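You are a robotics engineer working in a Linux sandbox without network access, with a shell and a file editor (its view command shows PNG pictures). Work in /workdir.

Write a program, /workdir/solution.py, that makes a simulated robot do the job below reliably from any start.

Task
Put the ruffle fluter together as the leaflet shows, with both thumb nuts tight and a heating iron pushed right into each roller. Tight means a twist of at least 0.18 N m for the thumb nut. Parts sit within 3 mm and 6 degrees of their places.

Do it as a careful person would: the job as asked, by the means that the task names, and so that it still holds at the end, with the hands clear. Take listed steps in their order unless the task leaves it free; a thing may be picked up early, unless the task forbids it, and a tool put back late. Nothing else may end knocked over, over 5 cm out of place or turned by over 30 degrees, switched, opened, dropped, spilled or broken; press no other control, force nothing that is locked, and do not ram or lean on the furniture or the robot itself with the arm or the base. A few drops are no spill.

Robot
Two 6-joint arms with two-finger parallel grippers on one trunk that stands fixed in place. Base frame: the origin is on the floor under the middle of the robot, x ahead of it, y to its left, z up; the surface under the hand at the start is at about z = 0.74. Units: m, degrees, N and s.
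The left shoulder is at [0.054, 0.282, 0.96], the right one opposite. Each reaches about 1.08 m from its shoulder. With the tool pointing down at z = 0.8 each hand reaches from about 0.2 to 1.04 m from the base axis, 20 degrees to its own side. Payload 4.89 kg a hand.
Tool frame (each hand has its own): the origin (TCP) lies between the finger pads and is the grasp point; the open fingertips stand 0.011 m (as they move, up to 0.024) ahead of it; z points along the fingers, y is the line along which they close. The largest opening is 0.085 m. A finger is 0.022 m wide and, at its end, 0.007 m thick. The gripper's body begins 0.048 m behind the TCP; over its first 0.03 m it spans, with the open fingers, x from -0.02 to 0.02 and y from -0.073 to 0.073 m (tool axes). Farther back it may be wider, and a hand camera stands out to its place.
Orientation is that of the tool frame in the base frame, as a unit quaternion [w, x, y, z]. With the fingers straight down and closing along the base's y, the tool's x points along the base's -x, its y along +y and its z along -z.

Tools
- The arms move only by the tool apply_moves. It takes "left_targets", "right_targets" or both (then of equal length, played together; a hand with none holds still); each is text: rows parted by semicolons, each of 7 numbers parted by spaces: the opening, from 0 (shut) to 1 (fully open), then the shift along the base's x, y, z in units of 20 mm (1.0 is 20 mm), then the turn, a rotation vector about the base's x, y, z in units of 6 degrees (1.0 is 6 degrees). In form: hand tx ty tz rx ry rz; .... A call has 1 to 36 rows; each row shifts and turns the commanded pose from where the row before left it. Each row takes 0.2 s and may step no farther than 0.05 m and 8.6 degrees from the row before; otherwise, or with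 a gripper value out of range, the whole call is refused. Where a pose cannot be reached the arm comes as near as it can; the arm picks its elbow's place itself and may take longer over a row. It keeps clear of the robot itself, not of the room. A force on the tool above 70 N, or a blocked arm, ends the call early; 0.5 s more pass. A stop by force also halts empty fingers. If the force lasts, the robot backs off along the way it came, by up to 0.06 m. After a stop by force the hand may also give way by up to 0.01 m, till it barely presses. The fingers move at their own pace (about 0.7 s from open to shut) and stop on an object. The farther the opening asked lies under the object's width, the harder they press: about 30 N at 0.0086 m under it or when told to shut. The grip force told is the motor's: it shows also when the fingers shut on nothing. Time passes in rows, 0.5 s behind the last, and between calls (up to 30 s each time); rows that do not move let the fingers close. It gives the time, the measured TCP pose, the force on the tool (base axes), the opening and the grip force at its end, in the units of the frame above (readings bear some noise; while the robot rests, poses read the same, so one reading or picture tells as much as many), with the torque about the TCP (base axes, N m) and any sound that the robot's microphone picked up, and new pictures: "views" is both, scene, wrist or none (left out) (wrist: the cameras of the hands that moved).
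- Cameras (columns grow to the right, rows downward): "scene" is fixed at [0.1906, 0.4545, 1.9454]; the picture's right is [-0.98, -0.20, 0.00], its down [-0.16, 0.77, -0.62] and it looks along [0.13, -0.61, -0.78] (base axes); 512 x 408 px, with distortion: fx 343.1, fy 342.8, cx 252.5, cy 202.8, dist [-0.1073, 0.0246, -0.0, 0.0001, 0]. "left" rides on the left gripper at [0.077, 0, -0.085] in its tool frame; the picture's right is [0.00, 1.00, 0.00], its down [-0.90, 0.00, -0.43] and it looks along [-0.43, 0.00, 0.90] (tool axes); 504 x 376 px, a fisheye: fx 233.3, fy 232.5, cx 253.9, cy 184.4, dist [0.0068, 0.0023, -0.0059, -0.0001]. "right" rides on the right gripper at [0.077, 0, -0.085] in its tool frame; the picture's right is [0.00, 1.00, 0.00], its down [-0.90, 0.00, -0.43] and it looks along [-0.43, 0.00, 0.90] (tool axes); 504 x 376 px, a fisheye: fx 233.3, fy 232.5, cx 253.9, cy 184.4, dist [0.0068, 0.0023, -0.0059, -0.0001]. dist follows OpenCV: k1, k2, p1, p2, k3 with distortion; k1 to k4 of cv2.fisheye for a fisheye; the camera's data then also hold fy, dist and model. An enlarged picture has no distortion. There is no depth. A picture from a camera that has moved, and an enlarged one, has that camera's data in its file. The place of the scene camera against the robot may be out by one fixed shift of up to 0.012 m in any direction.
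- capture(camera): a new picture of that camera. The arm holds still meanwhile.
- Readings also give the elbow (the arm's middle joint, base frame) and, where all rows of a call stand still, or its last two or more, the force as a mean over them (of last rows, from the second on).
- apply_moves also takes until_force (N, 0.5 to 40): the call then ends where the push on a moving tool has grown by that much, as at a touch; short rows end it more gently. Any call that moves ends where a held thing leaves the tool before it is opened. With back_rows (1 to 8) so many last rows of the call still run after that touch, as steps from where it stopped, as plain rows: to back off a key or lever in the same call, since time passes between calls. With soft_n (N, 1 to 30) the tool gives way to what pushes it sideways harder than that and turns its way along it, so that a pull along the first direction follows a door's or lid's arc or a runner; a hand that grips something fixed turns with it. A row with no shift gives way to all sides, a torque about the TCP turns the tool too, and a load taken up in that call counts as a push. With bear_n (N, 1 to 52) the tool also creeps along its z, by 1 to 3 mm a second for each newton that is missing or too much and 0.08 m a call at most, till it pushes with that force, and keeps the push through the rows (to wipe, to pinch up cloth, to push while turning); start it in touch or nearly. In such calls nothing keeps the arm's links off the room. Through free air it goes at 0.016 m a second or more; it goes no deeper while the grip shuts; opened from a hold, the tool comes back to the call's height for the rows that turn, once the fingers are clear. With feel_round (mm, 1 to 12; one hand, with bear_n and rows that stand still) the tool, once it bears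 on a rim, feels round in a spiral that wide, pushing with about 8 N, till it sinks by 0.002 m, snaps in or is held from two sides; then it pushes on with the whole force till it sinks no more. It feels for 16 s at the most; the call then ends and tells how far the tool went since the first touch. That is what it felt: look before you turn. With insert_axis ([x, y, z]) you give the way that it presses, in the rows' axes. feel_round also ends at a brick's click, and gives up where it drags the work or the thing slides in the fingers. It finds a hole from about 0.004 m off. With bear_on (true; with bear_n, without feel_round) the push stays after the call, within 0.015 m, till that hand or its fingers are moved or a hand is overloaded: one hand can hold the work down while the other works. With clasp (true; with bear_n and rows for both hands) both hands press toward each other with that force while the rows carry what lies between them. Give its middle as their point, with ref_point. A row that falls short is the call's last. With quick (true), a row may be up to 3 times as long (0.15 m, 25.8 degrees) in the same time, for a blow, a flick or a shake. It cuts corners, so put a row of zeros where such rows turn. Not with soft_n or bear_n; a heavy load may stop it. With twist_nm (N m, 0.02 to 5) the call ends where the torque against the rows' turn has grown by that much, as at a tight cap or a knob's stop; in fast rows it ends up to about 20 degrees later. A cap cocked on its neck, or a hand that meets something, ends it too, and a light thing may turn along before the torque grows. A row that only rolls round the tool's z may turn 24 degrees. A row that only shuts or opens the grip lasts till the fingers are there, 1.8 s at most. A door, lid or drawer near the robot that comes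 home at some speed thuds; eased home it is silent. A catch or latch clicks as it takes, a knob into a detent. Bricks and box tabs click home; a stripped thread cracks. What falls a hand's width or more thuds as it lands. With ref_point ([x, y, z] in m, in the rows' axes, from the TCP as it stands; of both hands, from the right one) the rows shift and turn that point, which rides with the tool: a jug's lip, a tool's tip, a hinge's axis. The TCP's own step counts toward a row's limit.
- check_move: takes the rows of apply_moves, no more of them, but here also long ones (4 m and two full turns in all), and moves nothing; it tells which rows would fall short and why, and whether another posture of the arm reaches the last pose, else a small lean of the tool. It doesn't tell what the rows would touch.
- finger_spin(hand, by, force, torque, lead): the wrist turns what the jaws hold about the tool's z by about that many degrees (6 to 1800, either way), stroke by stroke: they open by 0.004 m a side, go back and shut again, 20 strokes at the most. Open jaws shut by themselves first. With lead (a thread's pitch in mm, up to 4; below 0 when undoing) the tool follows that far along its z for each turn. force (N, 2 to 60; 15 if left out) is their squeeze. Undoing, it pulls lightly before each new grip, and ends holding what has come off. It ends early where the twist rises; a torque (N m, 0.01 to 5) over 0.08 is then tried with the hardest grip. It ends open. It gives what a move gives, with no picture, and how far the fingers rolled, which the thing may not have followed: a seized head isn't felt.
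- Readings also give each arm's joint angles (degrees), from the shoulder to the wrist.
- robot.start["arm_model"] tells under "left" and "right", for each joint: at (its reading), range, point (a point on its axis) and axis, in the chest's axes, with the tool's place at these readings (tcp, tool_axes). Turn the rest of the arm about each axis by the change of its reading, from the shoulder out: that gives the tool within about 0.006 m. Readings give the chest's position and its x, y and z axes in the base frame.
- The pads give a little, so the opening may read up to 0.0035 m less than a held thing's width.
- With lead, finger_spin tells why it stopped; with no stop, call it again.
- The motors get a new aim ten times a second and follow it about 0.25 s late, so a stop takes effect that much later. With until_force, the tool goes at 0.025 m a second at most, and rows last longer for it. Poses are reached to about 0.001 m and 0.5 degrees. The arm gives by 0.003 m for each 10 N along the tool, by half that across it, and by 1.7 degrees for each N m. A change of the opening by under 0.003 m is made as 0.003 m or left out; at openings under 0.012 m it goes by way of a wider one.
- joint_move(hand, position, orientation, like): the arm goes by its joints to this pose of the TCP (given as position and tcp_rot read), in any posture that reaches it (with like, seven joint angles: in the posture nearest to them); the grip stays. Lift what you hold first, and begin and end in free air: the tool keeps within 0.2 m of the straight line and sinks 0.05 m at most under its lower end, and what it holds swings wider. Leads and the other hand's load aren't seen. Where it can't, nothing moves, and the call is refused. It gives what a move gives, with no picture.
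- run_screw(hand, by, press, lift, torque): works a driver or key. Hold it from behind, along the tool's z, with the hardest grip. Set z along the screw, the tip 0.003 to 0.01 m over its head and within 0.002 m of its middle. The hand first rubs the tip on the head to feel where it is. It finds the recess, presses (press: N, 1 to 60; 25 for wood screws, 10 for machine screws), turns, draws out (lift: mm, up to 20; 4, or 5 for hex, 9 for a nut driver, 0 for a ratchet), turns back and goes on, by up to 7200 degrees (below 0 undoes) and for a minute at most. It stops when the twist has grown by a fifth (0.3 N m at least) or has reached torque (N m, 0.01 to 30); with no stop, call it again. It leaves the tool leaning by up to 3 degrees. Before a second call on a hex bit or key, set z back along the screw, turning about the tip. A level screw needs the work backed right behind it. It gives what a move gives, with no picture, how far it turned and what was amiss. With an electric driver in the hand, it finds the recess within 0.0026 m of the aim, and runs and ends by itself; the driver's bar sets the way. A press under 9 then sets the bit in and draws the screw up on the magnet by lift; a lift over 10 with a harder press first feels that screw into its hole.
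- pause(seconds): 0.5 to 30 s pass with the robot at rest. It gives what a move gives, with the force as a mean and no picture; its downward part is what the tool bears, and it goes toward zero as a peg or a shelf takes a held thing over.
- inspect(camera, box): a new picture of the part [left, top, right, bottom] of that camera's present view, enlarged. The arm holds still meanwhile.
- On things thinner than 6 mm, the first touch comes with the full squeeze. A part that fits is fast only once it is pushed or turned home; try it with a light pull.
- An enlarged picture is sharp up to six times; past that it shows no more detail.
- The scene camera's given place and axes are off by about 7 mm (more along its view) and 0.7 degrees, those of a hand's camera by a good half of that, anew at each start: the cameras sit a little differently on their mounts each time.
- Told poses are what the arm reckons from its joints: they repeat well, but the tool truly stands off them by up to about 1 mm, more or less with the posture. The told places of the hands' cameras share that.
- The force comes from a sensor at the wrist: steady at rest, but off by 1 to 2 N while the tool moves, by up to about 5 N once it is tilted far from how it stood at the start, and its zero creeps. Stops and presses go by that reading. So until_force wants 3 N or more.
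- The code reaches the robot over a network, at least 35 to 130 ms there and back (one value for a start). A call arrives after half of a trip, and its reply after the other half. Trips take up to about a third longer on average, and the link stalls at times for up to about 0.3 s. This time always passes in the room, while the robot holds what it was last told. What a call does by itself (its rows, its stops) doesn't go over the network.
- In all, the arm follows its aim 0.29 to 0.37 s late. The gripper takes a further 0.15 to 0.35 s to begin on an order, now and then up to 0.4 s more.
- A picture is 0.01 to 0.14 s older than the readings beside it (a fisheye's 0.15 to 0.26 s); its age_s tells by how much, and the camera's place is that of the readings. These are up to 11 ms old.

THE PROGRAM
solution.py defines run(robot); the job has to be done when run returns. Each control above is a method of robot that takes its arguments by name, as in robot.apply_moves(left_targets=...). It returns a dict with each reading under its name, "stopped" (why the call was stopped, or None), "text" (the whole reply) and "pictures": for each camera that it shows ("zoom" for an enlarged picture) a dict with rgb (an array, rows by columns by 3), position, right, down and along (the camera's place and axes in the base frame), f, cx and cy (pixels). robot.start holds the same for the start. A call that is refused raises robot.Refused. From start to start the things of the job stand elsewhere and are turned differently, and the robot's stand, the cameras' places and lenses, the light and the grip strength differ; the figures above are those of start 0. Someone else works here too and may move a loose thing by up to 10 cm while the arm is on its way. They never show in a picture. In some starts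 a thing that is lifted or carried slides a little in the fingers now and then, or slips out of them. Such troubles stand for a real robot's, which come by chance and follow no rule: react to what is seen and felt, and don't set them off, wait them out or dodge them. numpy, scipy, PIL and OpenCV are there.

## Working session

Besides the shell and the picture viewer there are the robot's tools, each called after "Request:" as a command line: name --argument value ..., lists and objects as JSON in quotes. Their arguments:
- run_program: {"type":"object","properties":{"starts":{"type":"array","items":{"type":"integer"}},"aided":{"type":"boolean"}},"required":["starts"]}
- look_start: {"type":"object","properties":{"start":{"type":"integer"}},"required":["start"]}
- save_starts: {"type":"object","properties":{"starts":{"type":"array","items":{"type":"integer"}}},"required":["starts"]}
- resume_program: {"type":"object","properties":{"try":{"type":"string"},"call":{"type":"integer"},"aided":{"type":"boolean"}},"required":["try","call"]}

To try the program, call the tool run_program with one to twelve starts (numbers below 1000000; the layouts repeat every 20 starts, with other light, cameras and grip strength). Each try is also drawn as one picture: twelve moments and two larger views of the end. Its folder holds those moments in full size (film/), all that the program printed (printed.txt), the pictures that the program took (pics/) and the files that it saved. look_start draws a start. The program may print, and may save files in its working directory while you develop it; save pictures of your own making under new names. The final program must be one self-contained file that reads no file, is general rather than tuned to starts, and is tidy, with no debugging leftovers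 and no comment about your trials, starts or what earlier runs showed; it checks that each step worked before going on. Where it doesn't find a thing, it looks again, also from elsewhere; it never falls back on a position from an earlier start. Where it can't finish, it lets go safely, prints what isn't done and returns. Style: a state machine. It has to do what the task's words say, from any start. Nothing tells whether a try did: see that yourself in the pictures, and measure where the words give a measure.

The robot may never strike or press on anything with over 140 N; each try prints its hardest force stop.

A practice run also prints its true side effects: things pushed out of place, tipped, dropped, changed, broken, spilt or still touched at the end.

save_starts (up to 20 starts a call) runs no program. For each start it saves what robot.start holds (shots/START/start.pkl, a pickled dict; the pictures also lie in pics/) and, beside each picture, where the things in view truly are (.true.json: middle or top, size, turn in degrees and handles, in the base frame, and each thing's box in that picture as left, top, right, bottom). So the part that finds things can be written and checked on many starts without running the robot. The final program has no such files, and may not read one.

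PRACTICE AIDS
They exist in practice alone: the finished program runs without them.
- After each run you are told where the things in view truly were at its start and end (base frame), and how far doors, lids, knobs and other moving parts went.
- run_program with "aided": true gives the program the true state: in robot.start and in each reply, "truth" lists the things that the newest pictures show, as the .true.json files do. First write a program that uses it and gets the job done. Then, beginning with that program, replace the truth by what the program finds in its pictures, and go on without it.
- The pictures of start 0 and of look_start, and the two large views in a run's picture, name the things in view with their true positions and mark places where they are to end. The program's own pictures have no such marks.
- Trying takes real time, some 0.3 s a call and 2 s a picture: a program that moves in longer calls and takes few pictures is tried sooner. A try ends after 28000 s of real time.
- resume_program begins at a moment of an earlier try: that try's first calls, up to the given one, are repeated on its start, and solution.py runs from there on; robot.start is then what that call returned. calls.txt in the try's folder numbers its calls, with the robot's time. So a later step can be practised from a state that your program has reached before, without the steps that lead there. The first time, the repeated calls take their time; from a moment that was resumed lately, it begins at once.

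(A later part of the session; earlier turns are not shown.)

```bash
cd /workdir && ls -la . src && cat build.py && cat src/a_geom.py src/b_shape.py
```

```text
.:
total 172
drwxr-xr-x  8 agent agent  4096 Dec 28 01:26 .
drwxr-xr-x 22 root  root   4096 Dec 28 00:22 ..
-rw-r--r--  1 agent agent    37 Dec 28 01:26 .gitignore
-rw-r--r--  1 agent agent   422 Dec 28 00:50 build.py
-rw-r--r--  1 agent agent  1740 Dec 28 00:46 chk.py
-rw-r--r--  1 agent agent  1006 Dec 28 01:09 dev.py
-rw-r--r--  1 agent agent   731 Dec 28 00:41 fit_frame.py
-rw-r--r--  1 agent agent  3291 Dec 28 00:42 fit_frame2.py
-rw-r--r--  1 agent agent  3521 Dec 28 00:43 fit_frame3.py
-rw-r--r--  1 agent agent  1738 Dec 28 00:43 fit_parts.py
-rw-r--r--  1 agent agent  3169 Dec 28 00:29 lib0.py
-rw-r--r--  1 agent agent  7229 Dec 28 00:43 models_dev.py
-rw-r--r--  1 agent agent   764 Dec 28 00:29 mont.py
-rw-r--r--  1 agent agent   889 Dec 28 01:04 ortho.py
drwxr-xr-x  2 agent agent  4096 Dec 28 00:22 pics
drwxr-xr-x 31 agent agent  4096 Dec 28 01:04 runs
drwxr-xr-x 22 agent agent  4096 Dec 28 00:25 shots
-rw-r--r--  1 agent agent 30524 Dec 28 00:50 solution.py
drwxr-xr-x  2 agent agent  4096 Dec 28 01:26 src
drwxr-xr-x  3 agent agent  4096 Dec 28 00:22 start0
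-rw-r--r--  1 agent agent   747 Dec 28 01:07 t1.py
-rw-r--r--  1 agent agent  1611 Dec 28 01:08 t2.py
-rw-r--r--  1 agent agent  2811 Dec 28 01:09 t3.py
-rw-r--r--  1 agent agent   578 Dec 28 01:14 t4.py
-rw-r--r--  1 agent agent   668 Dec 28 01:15 t5.py
-rw-r--r--  1 agent agent  1790 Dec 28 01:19 t6.py
-rw-r--r--  1 agent agent   688 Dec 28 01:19 t7.py
-rw-r--r--  1 agent agent   596 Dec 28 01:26 t8.py
-rw-r--r--  1 agent agent  1056 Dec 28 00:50 t_survey.py
-rw-r--r--  1 agent agent   563 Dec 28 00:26 tile.py
-rw-r--r--  1 agent agent   142 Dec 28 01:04 tl.py
-rw-r--r--  1 agent agent  2277 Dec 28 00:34 tri.py
-rw-r--r--  1 agent agent   877 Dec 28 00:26 truth.py
drwxr-xr-x  2 agent agent  4096 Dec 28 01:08 v

src:
total 64
drwxr-xr-x 2 agent agent  4096 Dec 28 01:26 .
drwxr-xr-x 8 agent agent  4096 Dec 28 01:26 ..
-rw-r--r-- 1 agent agent  2157 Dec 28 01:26 a_geom.py
-rw-r--r-- 1 agent agent  6619 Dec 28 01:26 b_shape.py
-rw-r--r-- 1 agent agent  6947 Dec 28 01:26 c_parts.py
-rw-r--r-- 1 agent agent  5085 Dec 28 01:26 cc_kinds.py
-rw-r--r-- 1 agent agent 15792 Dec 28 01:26 d_view.py
-rw-r--r-- 1 agent agent  7544 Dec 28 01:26 e_arm.py
-rw-r--r-- 1 agent agent  1654 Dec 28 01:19 f_scene.py
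import sys,glob
def build(extra=None,out='/workdir/solution.py',only=None):
    fs=sorted(glob.glob('/workdir/src/*.py'))
    s=''.join(open(f).read() for f in fs if only is None or f.split('/')[-1][0] in only)
    if extra: s+='\n\n'+open(extra).read()
    open(out,'w').write(s.rstrip('\n')+'\n')
if __name__=='__main__':
    build(sys.argv[1] if len(sys.argv)>1 else None,only=sys.argv[2] if len(sys.argv)>2 else None)
import enum
import functools
import itertools
from dataclasses import dataclass, field

import cv2
import numpy as np
from scipy.spatial import ConvexHull
from scipy.spatial.transform import Rotation

MM = 1e-3
X, Y, Z = np.eye(3)


class Trouble(Exception):
    """A step did not go as meant; the job takes stock and tries again."""


# ---------------------------------------------------------------- poses (4 x 4 matrices, metres)

def unit(v):
    v = np.asarray(v, float)
    return v / np.maximum(np.linalg.norm(v, axis=-1, keepdims=True), 1e-12)


def make_pose(axes=np.eye(3), place=(0, 0, 0)):
    pose = np.eye(4)
    pose[:3, :3], pose[:3, 3] = axes, place
    return pose


def shift(x=0.0, y=0.0, z=0.0):
    return make_pose(place=(x, y, z))


def turn(axis, degrees):
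    return make_pose(Rotation.from_rotvec(np.radians(degrees) * unit(axis)).as_matrix())


def twist(v):
    """The pose for a shift v[:3] and a rotation vector v[3:]."""
    return make_pose(cv2.Rodrigues(np.array(v[3:6], float))[0], v[:3])


def untwist(pose):
    return np.r_[pose[:3, 3], Rotation.from_matrix(pose[:3, :3]).as_rotvec()]


def inverse(pose):
    return make_pose(pose[:3, :3].T, -pose[:3, :3].T @ pose[:3, 3])


def carry(pose, points):
    return np.asarray(points) @ pose[:3, :3].T + pose[:3, 3]


def moved(pose, by):
    return shift(*by) @ pose


def at_height(pose, z):
    return moved(pose, (0, 0, z - pose[2, 3]))


def squared_up(axes):
    u, _, vt = np.linalg.svd(axes)
    return u @ vt


def gap(a, b):
    """Distance (m) and angle (degrees) between two poses."""
    v = untwist(inverse(a) @ b)
    return np.linalg.norm(v[:3]), np.degrees(np.linalg.norm(v[3:]))


def angle_between(a, b):
    return np.degrees(np.arccos(np.clip(unit(a) @ unit(b), -1, 1)))


def heading(v):
    return np.degrees(np.arctan2(v[1], v[0]))


def between(a, b, share):
    """The pose that lies that share of the straight way from a to b."""
    spin = Rotation.from_matrix(b[:3, :3] @ a[:3, :3].T).as_rotvec()
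    return make_pose(Rotation.from_rotvec(spin * share).as_matrix() @ a[:3, :3],
                     a[:3, 3] + share * (b[:3, 3] - a[:3, 3]))


# ---------------------------------------------------------------- shapes

class Shape:
    """A rigid thing: convex solids, which hide and obstruct, and the edges that pictures show.

    It is built from figures in millimetres and answers in metres."""

    def __init__(self, spacing):
        self.spacing = spacing
        self.solids, self.corners, self.ribs, self.rods = [], [], [], []
        self.points, self.tangents, self.lines = [], [], []

    def solid(self, corners):
        corners = np.array(corners, float) * MM
        planes = np.unique(np.round(ConvexHull(corners).equations, 7), axis=0)
        self.solids.append(planes)
        self.corners.append(corners)
        touching = np.abs(corners @ planes[:, :3].T + planes[:, 3]) < 1e-6
        for i, j in itertools.combinations(range(len(corners)), 2):
            if (touching[i] & touching[j]).sum() > 1:
                count = 2 + int(np.linalg.norm(corners[i] - corners[j]) / (5 * MM))
                self.ribs += list(np.linspace(corners[i], corners[j], count))

    def block(self, xs, ys, zs):
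        self.solid(list(itertools.product(xs, ys, zs)))

    def edge(self, a, b, line=False):
        """A straight edge, or a thin painted line."""
        a, b = np.array(a, float), np.array(b, float)
        n = max(1, int(np.linalg.norm(b - a) / self.spacing + 0.37))
        self.points += list((a + np.outer((np.arange(n) + 0.5) / n, b - a)) * MM)
        self.tangents += [unit(b - a)] * n
        self.lines += [line] * n

    def path(self, points, closed=False, line=False):
        points = list(points) + [points[0]] * closed
            self.edge(a, b, line)

    def arc(self, centre, u, v, radius, degrees=360):
        n = max(degrees // 30, int(radius * np.radians(degrees) / self.spacing + 0.37))
        for a in np.radians((np.arange(n) + 0.5) / n * degrees):
            self.points.append((centre + radius * (np.cos(a) * u + np.sin(a) * v)) * MM)
            self.tangents.append(np.cos(a) * v - np.sin(a) * u)
            self.lines.append(False)

    def box(self, xs, ys, zs):
        self.block(xs, ys, zs)
        ring = [(xs[0], ys[0]), (xs[1], ys[0]), (xs[1], ys[1]), (xs[0], ys[1])]
        for z in zs:
            self.path([(*p, z) for p in ring], closed=True)
        for p in ring:
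            self.edge((*p, zs[0]), (*p, zs[1]))

    def rod(self, a, b, radius, end_radius=None, rims=(True, True)):
        """A cylinder or cone from a to b."""
        a, b = np.array(a, float), np.array(b, float)
        radii = radius, end_radius or radius
        u = unit(np.cross(b - a, Y))
        v = np.cross(unit(b - a), u)
        ring = [np.cos(t) * u + np.sin(t) * v for t in np.arange(12) * np.pi / 6]
        self.solid([c + r * d for c, r in zip((a, b), radii) for d in ring])
        share = np.arange(0.5, max(1, int(np.linalg.norm(b - a) / self.spacing + 0.37)))
        share /= len(share)
        self.rods += [np.r_[(a + s * (b - a)) * MM, unit(b - a), np.interp(s, (0, 1), radii) * MM]
                      for s in share]
        for centre, r, shown in zip((a, b), radii, rims):
            if shown:
                self.arc(centre, u, v, r)

    def finish(self):
        faces = np.arange(max(map(len, self.solids)))
        self.solids = np.array([planes[faces % len(planes)] for planes in self.solids])
        self.bounds = np.array([(c.min(0), c.max(0)) for c in self.corners])
        self.ribs = np.unique(np.round(self.ribs, 6), axis=0)
        self.points, self.tangents = np.array(self.points), np.array(self.tangents)
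        self.lines, self.rods = np.array(self.lines), np.reshape(self.rods, (-1, 7))
        self.hull = np.vstack(self.corners)
        self.middle = (self.hull.min(0) + self.hull.max(0)) / 2
        self.size = np.ptp(self.hull, axis=0)
        self.radius = np.linalg.norm(self.hull - self.middle, axis=1).max()
        return self

    def hides(self, points, eye, skin=0.25 * MM):
        """Which points lie behind a solid for an eye at that place."""
        normals, offsets = self.solids[..., :3], self.solids[..., 3] + skin
        outside = np.tensordot(points, normals, (1, 2)) + offsets
        rate = (normals @ eye + offsets) - outside
        rate[np.abs(rate) < 1e-12] = 1e-12
        crossing = -outside / rate
        enter = np.where(rate < 0, crossing, 0).max(2)
        leave = np.where(rate > 0, crossing, 1).min(2)
        return (enter < leave).any(1)

    def distance(self, points, most):
        """A lower bound of the points' least distance from the solids, negative inside."""
        points = points[(np.abs(points - self.middle) < self.size / 2 + most).all(1)]
        near = ((points[:, None] > self.bounds[:, 0] - most) & (points[:, None] < self.bounds[:, 1] + most)).all(2)
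        which, solid = np.nonzero(near)
        heights = np.einsum("nfk,nk->nf", self.solids[solid, :, :3], points[which]) + self.solids[solid, :, 3]
        return heights.max(1).min(initial=most)

    def outline(self, eye):
        """The edge points, their directions and their kind, as an eye at that place sees them."""
        centres, axes, radii = self.rods[:, :3], self.rods[:, 3:6], self.rods[:, 6:]
        side = unit(np.cross(axes, eye - centres)) * radii
        points = np.vstack([self.points, centres + side, centres - side])
        tangents = np.vstack([self.tangents, axes, axes])
        lines = np.r_[self.lines, np.zeros(2 * len(axes), bool)]
        across = np.linalg.norm(np.cross(tangents, unit(points - eye)), axis=1) > 0.3
        seen = across & ~self.hides(points, eye)
        return points[seen], tangents[seen], lines[seen]


def separation(shape, pose, other, other_pose, most):
    """The distance between two shapes, if it is under `most`."""
    into = inverse(other_pose) @ pose
    if np.linalg.norm(carry(into, shape.middle) - other.middle) > shape.radius + other.radius + most:
        return most
    return min(other.distance(carry(into, shape.ribs), most),
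               shape.distance(carry(inverse(into), other.ribs), most))


def hidden(points, eye, bodies):
    """Which points lie behind one of the bodies, each a shape and its pose."""
    covered = np.zeros(len(points), bool)
    for shape, pose in bodies:
        back = inverse(pose)
        local, local_eye = carry(back, points), carry(back, eye)
        off = np.linalg.norm(np.cross(unit(local - local_eye), shape.middle - local_eye), axis=1)
        near = ~covered & (off < shape.radius)
        if near.any():
            covered[near] = shape.hides(local[near], local_eye)
    return covered
```

```bash
cd /workdir && cat src/c_parts.py src/cc_kinds.py
```

```text
# ---------------------------------------------------------------- the fluter and the gripper
# The fluter's axes: x along the rollers towards the crank, y to the rear, z up from the table.

FORK, STUD, STUD_TOP = 58, 19, 131


def frame_shape(spacing):
    shape = Shape(spacing)

    def ring(x0, x1, y0, y1, z):
        return [(x0, y0, z), (x1, y0, z), (x1, y1, z), (x0, y1, z)]

    shape.block((-85, 85), (-70, 46), (0, 11.5))
    shape.path(ring(-84.7, 84.7, -69.6, 45.6, 11.5), closed=True)
    shape.path(ring(-80, 80, -65, 41, 12), closed=True, line=True)
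    for side in (-1, 1):
        x = side * FORK
        for y in (-57, 33):
            shape.arc(np.array([side * 73, y, 13.1]), X, Y, 3.7)
        shape.block((x - 6, x + 6), (-25, 25), (12, 33.8))
        shape.path(ring(x - 6, x + 6, -25, 25, 12), closed=True)
        shape.path(ring(x - 6, x + 6, -12, 12, 33.8), closed=True)
        for rear in (-1, 1):
            foot = ring(x - 5.95, x + 5.95, rear * 12, rear * 25, 33.8)
            neck = ring(x - 5.95, x + 5.95, rear * 12, rear * 25, 104.8)
            head = ring(x - 4.05, x + 4.05, rear * 14, rear * 25, 108.8)
            shape.solid(foot + neck + head)
            shape.path(neck[3:] + neck[:3])
            shape.path(head, closed=True)
            for k in range(4):
                shape.path([foot[k] if k < 2 else (*foot[k][:2], 12), neck[k], head[k]])
        for px, py, foot, tip in ((x, STUD, 108.8, STUD_TOP - 0.2), (x, -STUD, 108.8, 117.8),
                                  (side * 20, -45, 12, 29.9)):
            shape.rod((px, py, foot), (px, py, tip - 1.2), 3, rims=(False, True))
            shape.arc(np.array([px, py, tip]), X, Y, 1.8)
    return shape.finish()


def slider_shape(height, groove_below, groove_above):
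    """A block with two flanges at either end, which runs between the posts of a fork."""
    shape = Shape(1.8)
    half, slot, core, end, groove = 9.4, 6.45, 11.55, 15.95, 7.3
    shape.block((-half, half), (-core, core), (groove * groove_below, height - groove * groove_above))
    for rear in (-1, 1):
        shape.block((-half, half), (rear * groove, rear * core), (0, height))
        for side in (-1, 1):
            shape.block((side * slot, side * half), (rear * core, rear * end), (0, height))
        corners = [(x, rear * y) for x, y in ((-half, end), (-slot, end), (-slot, core),
                                              (slot, core), (slot, end), (half, end))]
        for corner in corners:
            shape.edge((*corner, 0), (*corner, height))
        for z, grooved in ((0, groove_below), (height, groove_above)):
            inner = rear * groove * grooved
            shape.path([(*p, z) for p in [(-half, inner), *corners, (half, inner)]], closed=grooved)
    for z, grooved, inward in ((0, groove_below, Z), (height, groove_above, -Z)):
        for side in (-1, 1) if grooved else ():
            shape.arc(np.array([side * half, 0, z]), Y, inward, groove, 180)
    return shape.finish()


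def roller_shape(crank):
    shape = Shape(2.5)
    shape.rod((-47, 0, 0), (47, 0, 0), 14.5)
    shape.rod((-47, 0, 0), (-72, 0, 0), 7, rims=(False, True))
    shape.rod((47, 0, 0), (72, 0, 0), 7, rims=(False, True))
    shape.arc(-72 * X, Y, Z, 4.5)
    if crank:
        shape.box((71.8, 76.5), (-7, 7), (-34.5, 8.5))
        shape.rod((76.5, 0, -28), (103, 0, -28), 4, 7, rims=(False, False))
        shape.rod((103, 0, -28), (110.5, 0, -28), 7, 4, rims=(False, True))
    else:
        shape.arc(72 * X, Y, Z, 4.5)
    return shape.finish()


def iron_shape():
    """Its origin is at the shoulder of the handle."""
    shape = Shape(2)
    shape.rod((0, 0, 0), (98.8, 0, 0), 4, rims=(False, True))
    shape.arc(100.3 * X, Y, Z, 2.5)
    shape.rod((-24.2, 0, 0), (0, 0, 0), 6.8)
    shape.arc(-25.8 * X, Y, Z, 5.1)
    return shape.finish()


def yoke_shape():
    shape = Shape(2.5)
    shape.box((-69.9, 69.9), (-26.9, 26.9), (0, 6.8))
    shape.box((-24.6, 24.6), (-7, 7), (6.8, 26.3))
    for side, rear in itertools.product((-1, 1), repeat=2):
        shape.arc(np.array([side * FORK, rear * STUD, 6.9]), X, Y, 3.7)
    return shape.finish()


def nut_shape():
    shape = Shape(1.5)
    shape.rod((0, 0, 0), (0, 0, 4.8), 7.8)
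    shape.rod((0, 0, 4.8), (0, 0, 15.4), 12.8)
    for z in (0, 16):
        shape.arc(z * Z, X, Y, 3.2)
    return shape.finish()


def feed_shape():
    shape = Shape(2.5)
    shape.box((-35.9, 35.9), (-14.9, 14.9), (0, 47.9))
    for side in (-1, 1):
        shape.box((side * 32.1, side * 35.9), (-14.9, 14.9), (47.9, 53.7))
        for z in (0, 47.9):
            shape.arc(np.array([side * 20, 0, z]), X, Y, 3.6)
    return shape.finish()


def rack_shape():
    shape = Shape(4)
    shape.box((-50, 50), (-85, 115), (0, 7.7))
    for side in (-1, 1):
        rail = side * 25.2, side * 34.9
        shape.box(rail, (-85, 115), (7.7, 29.8))
        for middle, spread, top in ((-60, 17.7, 41), (0, 17.7, 41), (52.3, 7, 35.3), (97.5, 7, 35.3)):
            for y in (middle - spread, middle + spread):
                shape.box(rail, (y - 1.9, y + 1.9), (29.8, top))
    return shape.finish()


FULL_OPENING = 85 * MM
CAMERA = make_pose(np.array([[0, -0.9026, -0.4305], [1, 0, 0], [0, -0.4305, 0.9026]]), (0.077, 0, -0.085))


def tip_reach(opening):
    """How far the fingertips stand ahead of the TCP."""
    return np.interp(opening / MM, (0, 18, 30, 38, 51, 62, 72, 85),
                     (24.0, 24.1, 23.4, 22.6, 20.6, 18.4, 15.6, 10.8)) * MM


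@functools.lru_cache(maxsize=None)
def gripper_shape(opening_mm):
    shape = Shape(5)
    half, tip = opening_mm / 2, tip_reach(opening_mm * MM) / MM
    driver = np.interp(opening_mm, (0, 42, 85), (57, 63, 64)), np.interp(opening_mm, (0, 42, 85), (-64, -76, -88))

    def link(width, *joints):
        shape.solid([(x, side * y + dy, z + dz) for y, z in joints for x in (-width, width)
                     for dy, dz in ((-6.5, 0), (0, 6.5), (6.5, 0), (0, -6.5))])

    for side in (-1, 1):
        shape.solid([(sx * x, side * y, z) for sx in (-1, 1) for y in (half, half + 7)
                     for x, z in ((8, tip), (11, tip - 3), (11, tip - 38))])
        shape.block((-8, 8), (side * (half + 7), side * (half + 14)), (tip - 45, tip - 6))
        link(19.5, (12.7, -77), (half + 9, tip - 44))
        link(14, (half + 9, tip - 44), (half + 27, tip - 51))
        link(14, (half + 27, tip - 51), driver)
    shape.solid([(x, s * y, z) for x in (-19.5, 19.5) for s in (-1, 1) for y, z in ((21, -48), (44, -82), (60, -100))])
    shape.rod((0, 0, -96), (0, 0, -290), 41)
    shape.block((-56, -29), (-18, 18), (-118, -79))
    shape.block((64, 101), (-15, 15), (-119, -87))
    return shape.finish()


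@functools.lru_cache(maxsize=None)
def joint_shape():
    """Room for a joint of the wrist."""
    shape = Shape(5)
    shape.solid([np.roll((0, a * 34, b * 55), k) for a in (-1, 1) for b in (-1, 1) for k in range(3)])
    return shape.finish()


# ---------------------------------------------------------------- the parts and their order

@dataclass
class Grip:
    """A way to hold a part: the tool's pose in the part's axes."""
    tool: np.ndarray
    width: float
    cost: float


@dataclass(eq=False)
class Kind:
    name: str
    shape: Shape
    tints: tuple
    ups: tuple = (Z,)             # the part's directions that can point up at rest
    usual: int = 1                # so many of these are likely
    twins: tuple = (np.eye(4),)   # moves that leave the part as it was
    grips: tuple = ()

    def resting(self, up):
        """The part with that direction up, standing on the origin."""
        axis = np.cross(up, Z)
        pose = turn(axis if axis.any() else X, angle_between(up, Z)) @ shift(*-self.shape.middle)
        return moved(pose, (0, 0, -carry(pose, self.shape.hull)[:, 2].min()))


def grips_across(closings, width, centre, depths, cost=0.0):
    """Grips that close along those directions and come from all round. `depths` tell how far the
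    fingertips pass the centre, the firmest first."""
    grips = []
    for closing, angle, depth in itertools.product(closings, range(0, 360, 15), depths):
        approach = carry(turn(closing, angle), Z if abs(closing[2]) < 1e-6 else np.cross(X, closing))
        place = np.multiply(centre, MM) + approach * (depth * MM - tip_reach(width * MM))
        grips.append(Grip(make_pose(np.column_stack([np.cross(closing, approach), closing, approach]), place),
                          width * MM, cost + 0.25 * (depths[0] - depth)))
    return grips


def all_round(axis, step=15):
    return [turn(axis, angle) for angle in range(0, 360, step)]


def radial(axis):
    return [carry(spin, Y) for spin in all_round(axis)]


def slider_kind(name, tint, height, below, above):
    middle = (0, 0, height / 2)
    axes = (X, Y, Z) if below == above else (Z,)
    return Kind(name, slider_shape(height, below, above), (tint,),
                ups=(Z, X, Y) if below == above else (Z, -Z, X, Y), usual=1 if below == above else 2,
                twins=(np.eye(4), *(shift(z=height / 2 * MM) @ turn(axis, 180) @ shift(z=-height / 2 * MM)
                                    for axis in axes)),
                grips=grips_across((X, -X), 18.8, middle, (4.5, 2, 0, -3.5))
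                + grips_across((Y, -Y), 31.9, middle, (4.5, 2, 0), cost=1))


END_FOR_END = (np.eye(4), turn(Z, 180))
BARREL_GRIPS = grips_across(radial(X), 29, (0, 0, 0), (9, 6))

FRAME = Kind("frame", frame_shape(3), ("green",))
RACK = Kind("rack", rack_shape(), ("table",))
HALF = slider_kind("half bearing", "copper", 16, False, True)
DOUBLE = slider_kind("double bearing", "grey", 30, True, True)
BUFFER = slider_kind("rubber buffer", "red", 14, False, False)
CRANK = Kind("crank roller", roller_shape(True), ("brass",), grips=BARREL_GRIPS)
PLAIN = Kind("plain roller", roller_shape(False), ("brass",), grips=BARREL_GRIPS,
             twins=[flip @ spin for flip in END_FOR_END for spin in all_round(X)])
YOKE = Kind("yoke", yoke_shape(), ("green", "brass"), twins=END_FOR_END,
            grips=grips_across((Y, -Y), 14, (0, 0, 16.5), (5.5, 3.5)))
NUT = Kind("thumb nut", nut_shape(), ("brass",), ups=(Z, -Z, X), twins=all_round(Z),
           grips=grips_across(radial(Z), 25.4, (0, 0, 10), (5, 3)))
FEED = Kind("feed block", feed_shape(), ("brown", "grey", "brass"), ups=(Z, Y, X, -Z), twins=END_FOR_END,
            grips=grips_across((X, -X), 71.8, (0, 0, 27), (0, -4, -8))
            + grips_across((Y, -Y), 29.8, (0, 0, 27), (0, -4, -8), cost=1))
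IRON = Kind("heating iron", iron_shape(), ("grey",), twins=all_round(X),
            grips=grips_across(radial(X), 13.6, (-15, 0, 0), (7, 4, 1.5)))


@dataclass(eq=False)
class Step:
    """A part and its place in the fluter's axes."""
    name: str
    kind: Kind
    place: np.ndarray
    lead_in: float            # how far before its place the part is lined up
    may_slide: float = 0.0    # how far before its place it may be let go
    way_in: np.ndarray = field(default_factory=lambda: -Z)


def leaflet_steps():
    def at(x, y, z):
        return shift(x * MM, y * MM, z * MM)

    def pair(name, kind, y, z, lead_in, may_slide=0, spin=np.eye(4)):
        return [Step(f"{side} {name}", kind, at(x, y, z) @ spin, lead_in * MM, may_slide * MM)
                for side, x in (("left", -FORK), ("right", FORK))]

    return [
        *pair("lower half bearing", HALF, 0, 34, 102, 34),
        Step("crank roller", CRANK, at(0, 0, 49.8), 25 * MM),
        *pair("double bearing", DOUBLE, 0, 50, 86, 14),
        Step("plain roller", PLAIN, at(0, 0, 79.8), 25 * MM),
        *pair("upper half bearing", HALF, 0, 96, 56, 18, turn(X, 180)),
        *pair("rubber buffer", BUFFER, 0, 96, 40, 6),
        Step("yoke", YOKE, at(0, 0, 110), 27 * MM),
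        *pair("thumb nut", NUT, STUD, 117, 32),
        Step("feed block", FEED, at(0, -45, 12), 26 * MM),
        Step("lower heating iron", IRON, at(-72, 0, 49.8), 107 * MM, way_in=X),
        Step("upper heating iron", IRON, at(-72, 0, 79.8), 107 * MM, way_in=X),
    ]
```

```bash
cd /workdir && cat src/d_view.py
```

```text
# ---------------------------------------------------------------- pictures

# Colours as (log red / green, log green / blue), counted from the colour of the table.
TINTS = {
    "table": ((0, 0), (0.04, 0.09), (-0.02, -0.07)),
    "copper": ((0.22, 0.15), (0.4, 0.3), (0.55, 0.48)),
    "red": ((0.45, -0.12), (0.65, -0.14)),
    "brass": ((-0.1, 0.2), (-0.04, 0.35), (0.02, 0.55), (0.12, 0.8)),
    "green": ((-0.3, -0.2), (-0.42, -0.22)),
    "grey": ((-0.21, -0.31), (-0.12, -0.22)),
    "brown": ((0.01, -0.19), (0.11, -0.1)),
}


@functools.lru_cache(maxsize=None)
def tint_chart():
    """The number of the nearest tint for each colour, in steps of 0.01 from -1.28 on."""
    colours = np.stack(np.meshgrid(*[np.arange(-128, 128) / 100] * 2, indexing="ij"), -1)
    return np.argmin([np.linalg.norm(colours[:, :, None] - samples, axis=3).min(2)
                      for samples in TINTS.values()], axis=0).astype(np.uint8)


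def disc(radius):
    return cv2.getStructuringElement(cv2.MORPH_ELLIPSE, (2 * int(round(radius)) + 1,) * 2)


@dataclass
class Sight:
    """What has been learnt of a camera: how it sits on its mount, and how it shows the table."""
    mount: np.ndarray = field(default_factory=lambda: np.eye(4))
    table_colour: np.ndarray = None

    def learn_colour(self, views):
        colours = np.vstack([v.colours[::6, ::6].reshape(-1, 2) for v in views])
        warm = colours[:, 1] > np.percentile(colours[:, 1], (3, 80)).mean()
        self.table_colour = np.median(colours[warm], axis=0)


class View:
    """An enlarged picture and its camera."""

    def __init__(self, picture, sight):
        axes = squared_up(np.array([picture[k] for k in ("right", "down", "along")], float).T)
        self.told, self.sight = make_pose(axes, picture["position"]), sight
        self.f, self.centre = picture["f"], np.array([picture["cx"], picture["cy"]])
        self.rgb = np.asarray(picture["rgb"], np.float32)
        self.size = np.array(self.rgb.shape[1::-1])
        self.tone = cv2.GaussianBlur(np.log(self.rgb + 25), (0, 0), 0.7)
        self.gripper, self.hiders = None, []
        self._responses = {}

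    @property
    def pose(self):
        return self.told @ self.sight.mount

    @property
    def eye(self):
        return self.pose[:3, 3]

    def pixels(self, in_camera):
        return self.centre + self.f * in_camera[..., :2] / np.maximum(in_camera[..., 2:], 1e-3)

    def project(self, points):
        return self.pixels(carry(inverse(self.pose), points))

    def on_level(self, pixels, z):
        """Where the rays through these pixels meet the level z."""
        flat = (np.asarray(pixels, float) - self.centre) / self.f
        rays = np.concatenate([flat, np.ones_like(flat[..., :1])], -1) @ self.pose[:3, :3].T
        return self.eye + rays * (z - self.eye[2]) / np.minimum(rays[..., 2:], -1e-3)

    def scale(self, point):
        """Pixels for each metre at that point."""
        return self.f / max(carry(inverse(self.pose), point)[2], 0.01)

    def inside(self, pixels, margin=3):
        return ((pixels >= margin) & (pixels < self.size - 1 - margin)).all(-1)

    def sample(self, image, pixels):
        grid = np.asarray(pixels, np.float32).reshape(len(pixels), -1, 2)
        values = cv2.remap(image, grid, None, cv2.INTER_LINEAR, borderMode=cv2.BORDER_REPLICATE)
        return values.reshape(*np.shape(pixels)[:-1], -1)

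    def edges(self, shape, pose, margin=3):
        """The shape's edge points that this picture shows: (points, pixels, normals, lines)."""
        points, tangents, lines = shape.outline(carry(inverse(pose), self.eye))
        world = carry(pose, points)
        pixels = self.project(world)
        along = unit(self.project(carry(pose, points + 0.1 * MM * tangents)) - pixels)
        keep = self.inside(pixels, margin)
        keep[keep] = ~hidden(world[keep], self.eye, self.hiders)
        return points[keep], pixels[keep], (along[:, ::-1] * (1, -1))[keep], lines[keep]

    def contours(self):
        """How clearly an edge runs through each pixel (0 to 1), and the direction across it."""
        gx, gy = (cv2.Sobel(self.tone, cv2.CV_32F, *d, scale=1 / 8) for d in ((1, 0), (0, 1)))
        xx, yy, xy = (cv2.GaussianBlur((a * b).sum(2), (0, 0), 0.8) for a, b in ((gx, gx), (gy, gy), (gx, gy)))
        strength = np.sqrt(np.hypot(xx - yy, 2 * xy))
        return np.clip((strength - 1.5 * np.median(strength)) / 0.035, 0, 1), np.arctan2(2 * xy, xx - yy) / 2

    def responses(self, spread):
        """For each of eight directions, how clearly an edge of that direction runs near each pixel."""
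        if spread not in self._responses:
            clear, direction = self.contours
            maps = [255 * clear * np.cos(direction - k * np.pi / 8) ** 12 for k in range(8)]
            self._responses[spread] = np.array([cv2.dilate(m.astype(np.uint8), disc(spread)) for m in maps])
        return self._responses[spread]

    @property
    def colours(self):
        return -np.diff(np.log(cv2.GaussianBlur(self.rgb, (0, 0), 1) + 8), axis=2)

    def tints(self):
        cells = np.clip((self.colours - self.sight.table_colour) * 100 + 128.5, 0, 255).astype(int)
        return tint_chart()[cells[..., 0], cells[..., 1]]

    def showing(self, *tints):
        return np.array([name in tints for name in TINTS], np.uint8)[self.tints]

    def silhouette(self, bodies, grown=0):
        mask = np.zeros(self.size[::-1], np.uint8)
        for shape, pose in bodies:
            for corners in shape.corners:
                local = carry(inverse(self.pose) @ pose, corners)
                if local[:, 2].min() > 0.01:
                    cv2.fillConvexPoly(mask, cv2.convexHull(np.round(self.pixels(local)).astype(np.int32)), 1)
        return cv2.dilate(mask, disc(grown))

    def bare(self, level):
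        """Where the picture shows bare table."""
        mm = MM * self.scale(self.on_level(self.size / 2, level))
        return cv2.morphologyEx(self.showing("table"), cv2.MORPH_OPEN, disc(5 * mm))

    def patches(self, tints, level, longest, known):
        """The patches of those tints, other than the known bodies, that lie near bare table, laid on
        a level: (middle, heading, length, width). A patch that is too long is cut up along its edges."""
        mm = MM * self.scale(self.on_level(self.size / 2, level))
        near_table = cv2.distanceTransform(1 - (self.bare(level) | self.silhouette(self.hiders)),
                                           cv2.DIST_L2, 3) < 45 * mm
        mask = cv2.morphologyEx(self.showing(*tints) & ~self.silhouette(known, mm), cv2.MORPH_OPEN, disc(0.7 * mm))
        mask = cv2.morphologyEx(mask, cv2.MORPH_CLOSE, disc(3 * mm))
        for _ in range(2):
            too_long = np.zeros_like(mask)
            for contour in cv2.findContours(mask, cv2.RETR_EXTERNAL, cv2.CHAIN_APPROX_SIMPLE)[0]:
                outline = self.on_level(contour[:, 0], level)[:, :2].astype(np.float32)
                middle, sides, angle = cv2.minAreaRect(outline)
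                if max(sides) > longest:
                    cv2.drawContours(too_long, [contour], 0, 1, -1)
                elif near_table[contour[:, 0, 1], contour[:, 0, 0]].all():
                    yield np.array([*middle, level]), angle + 90 * (sides[1] > sides[0]), max(sides), min(sides)
            mask = cv2.morphologyEx(too_long & mask & (self.contours[0] < 0.5), cv2.MORPH_OPEN, disc(0.7 * mm))

    def stands_out(self, body, tints):
        """How much more of the body's silhouette shows those tints than of the band round it."""
        mm = MM * self.scale(carry(body[1], body[0].middle))
        coloured, unhidden = self.showing(*tints), self.silhouette(self.hiders) == 0
        inner = self.silhouette([body])
        band = cv2.dilate(inner, disc(5 * mm)) > cv2.dilate(inner, disc(1.5 * mm))
        inside, around = coloured[inner > 0], coloured[band & unhidden]
        return inside.sum() / max(inside.size, 1) - around.sum() / max(around.size, 1)


def direction_bins(normals):
    return np.round(np.arctan2(normals[:, 1], normals[:, 0]) / (np.pi / 8)).astype(int) % 8


@dataclass
class Matches:
    """Edge points of a shape and the lines in a picture on which they were found."""
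    view: View
    points: np.ndarray
    normals: np.ndarray
    offsets: np.ndarray
    weights: np.ndarray

    def errors(self, pose, camera):
        pixels = self.view.pixels(carry(inverse(camera) @ pose, self.points))
        return (pixels * self.normals).sum(1) - self.offsets


def match_edges(view, shape, pose, reach):
    """Looks across each edge, up to `reach` pixels either way, for the best step in colour."""
    points, pixels, normals, lines = view.edges(shape, pose)
    if not len(points):
        return Matches(view, points, normals, np.zeros(0), np.zeros(0))
    steps = np.arange(-np.ceil(reach) - 3, np.ceil(reach) + 3.1, 0.5)
    along = normals[:, ::-1] * (1, -1)
    grid = (pixels[:, None, None] + steps[:, None, None] * normals[:, None, None]
            + np.array([-2, -1, 0, 1, 2])[:, None] * along[:, None, None])
    profile = view.sample(view.tone, grid).mean(2)
    step = np.linalg.norm(profile[:, 5:-3] - profile[:, 3:-5], axis=2)
    yellow = profile[..., 0] - profile[..., 2]
    ridge = np.maximum(yellow[:, 4:-4] - (yellow[:, :-8] + yellow[:, 8:]) / 2, 0) / 2
    strength, steps = np.where(lines[:, None], ridge, step), steps[4:-4]
    before, here, after = strength[:, :-2], strength[:, 1:-1], strength[:, 2:]
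    merit = np.sqrt(np.minimum(here, 0.12)) * np.exp(-0.5 * (steps[1:-1] / (0.7 * reach)) ** 2)
    merit = np.where((here >= before) & (here > after), merit, 0)
    rows, best = np.arange(len(points)), merit.argmax(1)
    before, here, after = before[rows, best], here[rows, best], after[rows, best]
    found = steps[1:-1][best] + 0.25 * (before - after) / np.minimum(before - 2 * here + after, -1e-6)
    weights = np.clip((here - 0.008) / 0.03, 0, 1) * (merit[rows, best] > 0)
    found = np.where(weights > 0, found, 0)
    return Matches(view, points, normals, (pixels * normals).sum(1) + found, weights)


def robust_step(errors_of, values, weights, scale, pull):
    """One Gauss-Newton step on the weighted errors; `pull` holds each value near zero."""
    errors = errors_of(values)
    jacobian = np.array([(errors_of(values + d) - errors) / 1e-6 for d in np.eye(len(values)) * 1e-6]).T
    change = np.zeros(len(values))
    for _ in range(4):
        w = weights / (1 + ((errors + jacobian @ change) / scale) ** 2) ** 2
        normal = jacobian.T @ (jacobian * w[:, None]) + np.diag(pull ** 2)
        change = -np.linalg.solve(normal, jacobian.T @ (w * errors) + pull ** 2 * values)
    return values + change


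@dataclass
class Fit:
    pose: np.ndarray
    share: float    # of the shape's visible edges, the share that the pictures bear out
    merit: float    # the edge points borne out, less those that are not


def judge(views, shape, pose):
    good = count = 0
    for view in views:
        tolerance = max(1.2, 0.3 * MM * view.scale(carry(pose, shape.middle)))
        m = match_edges(view, shape, pose, tolerance + 0.8)
        columns, rows = np.round(view.project(carry(pose, m.points))).astype(int).T
        askew = view.contours[1][rows, columns] - np.arctan2(m.normals[:, 1], m.normals[:, 0])
        good += m.weights @ ((np.abs(m.errors(pose, view.pose)) < tolerance) & (np.abs(np.sin(askew)) < 0.42))
        count += len(m.weights)
    return Fit(pose, float(good / max(count, 25)), float(2 * good - count))


def best(fits):
    return max(fits, key=lambda fit: fit.merit)


def refine(views, shape, start, leeway, reach, axes=np.eye(3)):
    """Fits the pose to the pictures. `leeway` tells how far it may shift along the axes (mm) and
    turn about them (degrees); edges are sought up to `reach` from where the start puts them."""
    leeway = np.r_[np.multiply(leeway[:3], MM), np.radians(leeway[3:])]
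    free = np.eye(6)[leeway > 0]
    pivot = make_pose(axes, carry(start, shape.middle))
    rest = inverse(pivot) @ start
    values = np.zeros(len(free))

    def place(trial):
        return pivot @ twist(trial @ free) @ rest

    for share in (1, 1, 0.6, 0.35, 0.2, 0.1, 0.1):
        reaches = [max(2.0, share * reach * v.scale(pivot[:3, 3])) for v in views]
        found = [match_edges(v, shape, place(values), r) for v, r in zip(views, reaches)]

        def errors_of(trial):
            return np.concatenate([m.errors(place(trial), m.view.pose) for m in found])

        scale = np.concatenate([np.full(len(m.weights), 0.45 * r) for m, r in zip(found, reaches)])
        weights = np.concatenate([m.weights for m in found])
        values = robust_step(errors_of, values, weights, scale, 2 / (free @ leeway))
    return place(values)


def sweep(view, shape, pose, radius, spread=1):
    """Slides the shape's outline over the picture. Gives its scores and the shifts in pixels."""
    _, pixels, normals, lines = view.edges(shape, pose, margin=-radius)
    stride = 2 * spread
    offsets = np.arange(-(radius // stride), radius // stride + 1) * stride
    shifts = np.stack(np.meshgrid(offsets, offsets), -1).reshape(-1, 2)
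    every = max(1, len(pixels) // 160)
    pixels, bins = np.round(pixels[::every]).astype(int), direction_bins(normals[::every])
    if len(pixels) < 12:
        return np.zeros(len(shifts)), shifts
    width, height = view.size
    columns = np.clip(pixels[:, :1] + offsets, 0, width - 1)
    rows = np.clip(pixels[:, 1:] + offsets, 0, height - 1) + bins[:, None] * height
    scores = view.responses(spread).ravel().take(rows[:, :, None] * width + columns[:, None, :])
    return scores.mean(0).ravel() / 255, shifts


def best_fit(views, shape, starts, leeway, slide=0.0, rough=1.5 * MM, axes=np.eye(3), tries=3):
    """The best fit that grows from one of the starts. Each may first be slid level by up to
    `slide`; one of them should then be right to about `rough`."""
    ranked = []
    for start in starts:
        score = 0
        for k, view in enumerate(views):
            middle = carry(start, shape.middle)
            scale = view.scale(middle)
            spread = int(np.clip(round(rough * scale / 1.5), 1, 8))
            scores, shifts = sweep(view, shape, start, int(slide * scale) * (k == 0), spread)
            score += scores.max()
            if k == 0 and slide:
                start = moved(start, view.on_level(view.project(middle) + shifts[scores.argmax()], middle[2]) - middle)
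        ranked.append((score, start))
    ranked.sort(key=lambda item: -item[0])
    return best(judge(views, shape, refine(views, shape, start, leeway, 1.5 * rough, axes))
                for _, start in ranked[:tries])


def calibrate(views, frame):
    """Learns from pictures of the frame how their camera sits. Gives the frame's pose."""
    shape, sight = FRAME.shape, views[0].sight
    fits = [best_fit([v], shape, [frame], (3, 3, 4, 1, 1, 1), slide=12 * MM, rough=2.5 * MM) for v in views]
    found = [match_edges(v, shape, fit.pose, 2) for v, fit in zip(views, fits) if fit.share > 0.45]
    if len(found) < 3:
        raise Trouble("the frame does not show clearly enough to measure it")

    def frame_at(values):
        return frame @ twist((*values[6:9], 0, 0, values[9]))

    def errors_of(values):
        return np.concatenate([m.errors(frame_at(values), m.view.told @ twist(values[:6])) for m in found])

    values, weights = np.zeros(10), np.concatenate([m.weights for m in found])
    leeway = np.repeat((0.5 * MM, 0.001, 5 * MM, 0.02), (3, 3, 3, 1))
    for scale in (60, 20, 6, 3, 3):
        values = robust_step(errors_of, values, weights, scale, 2 / leeway)
    sight.mount = twist(values[:6])
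    return frame_at(values)
```

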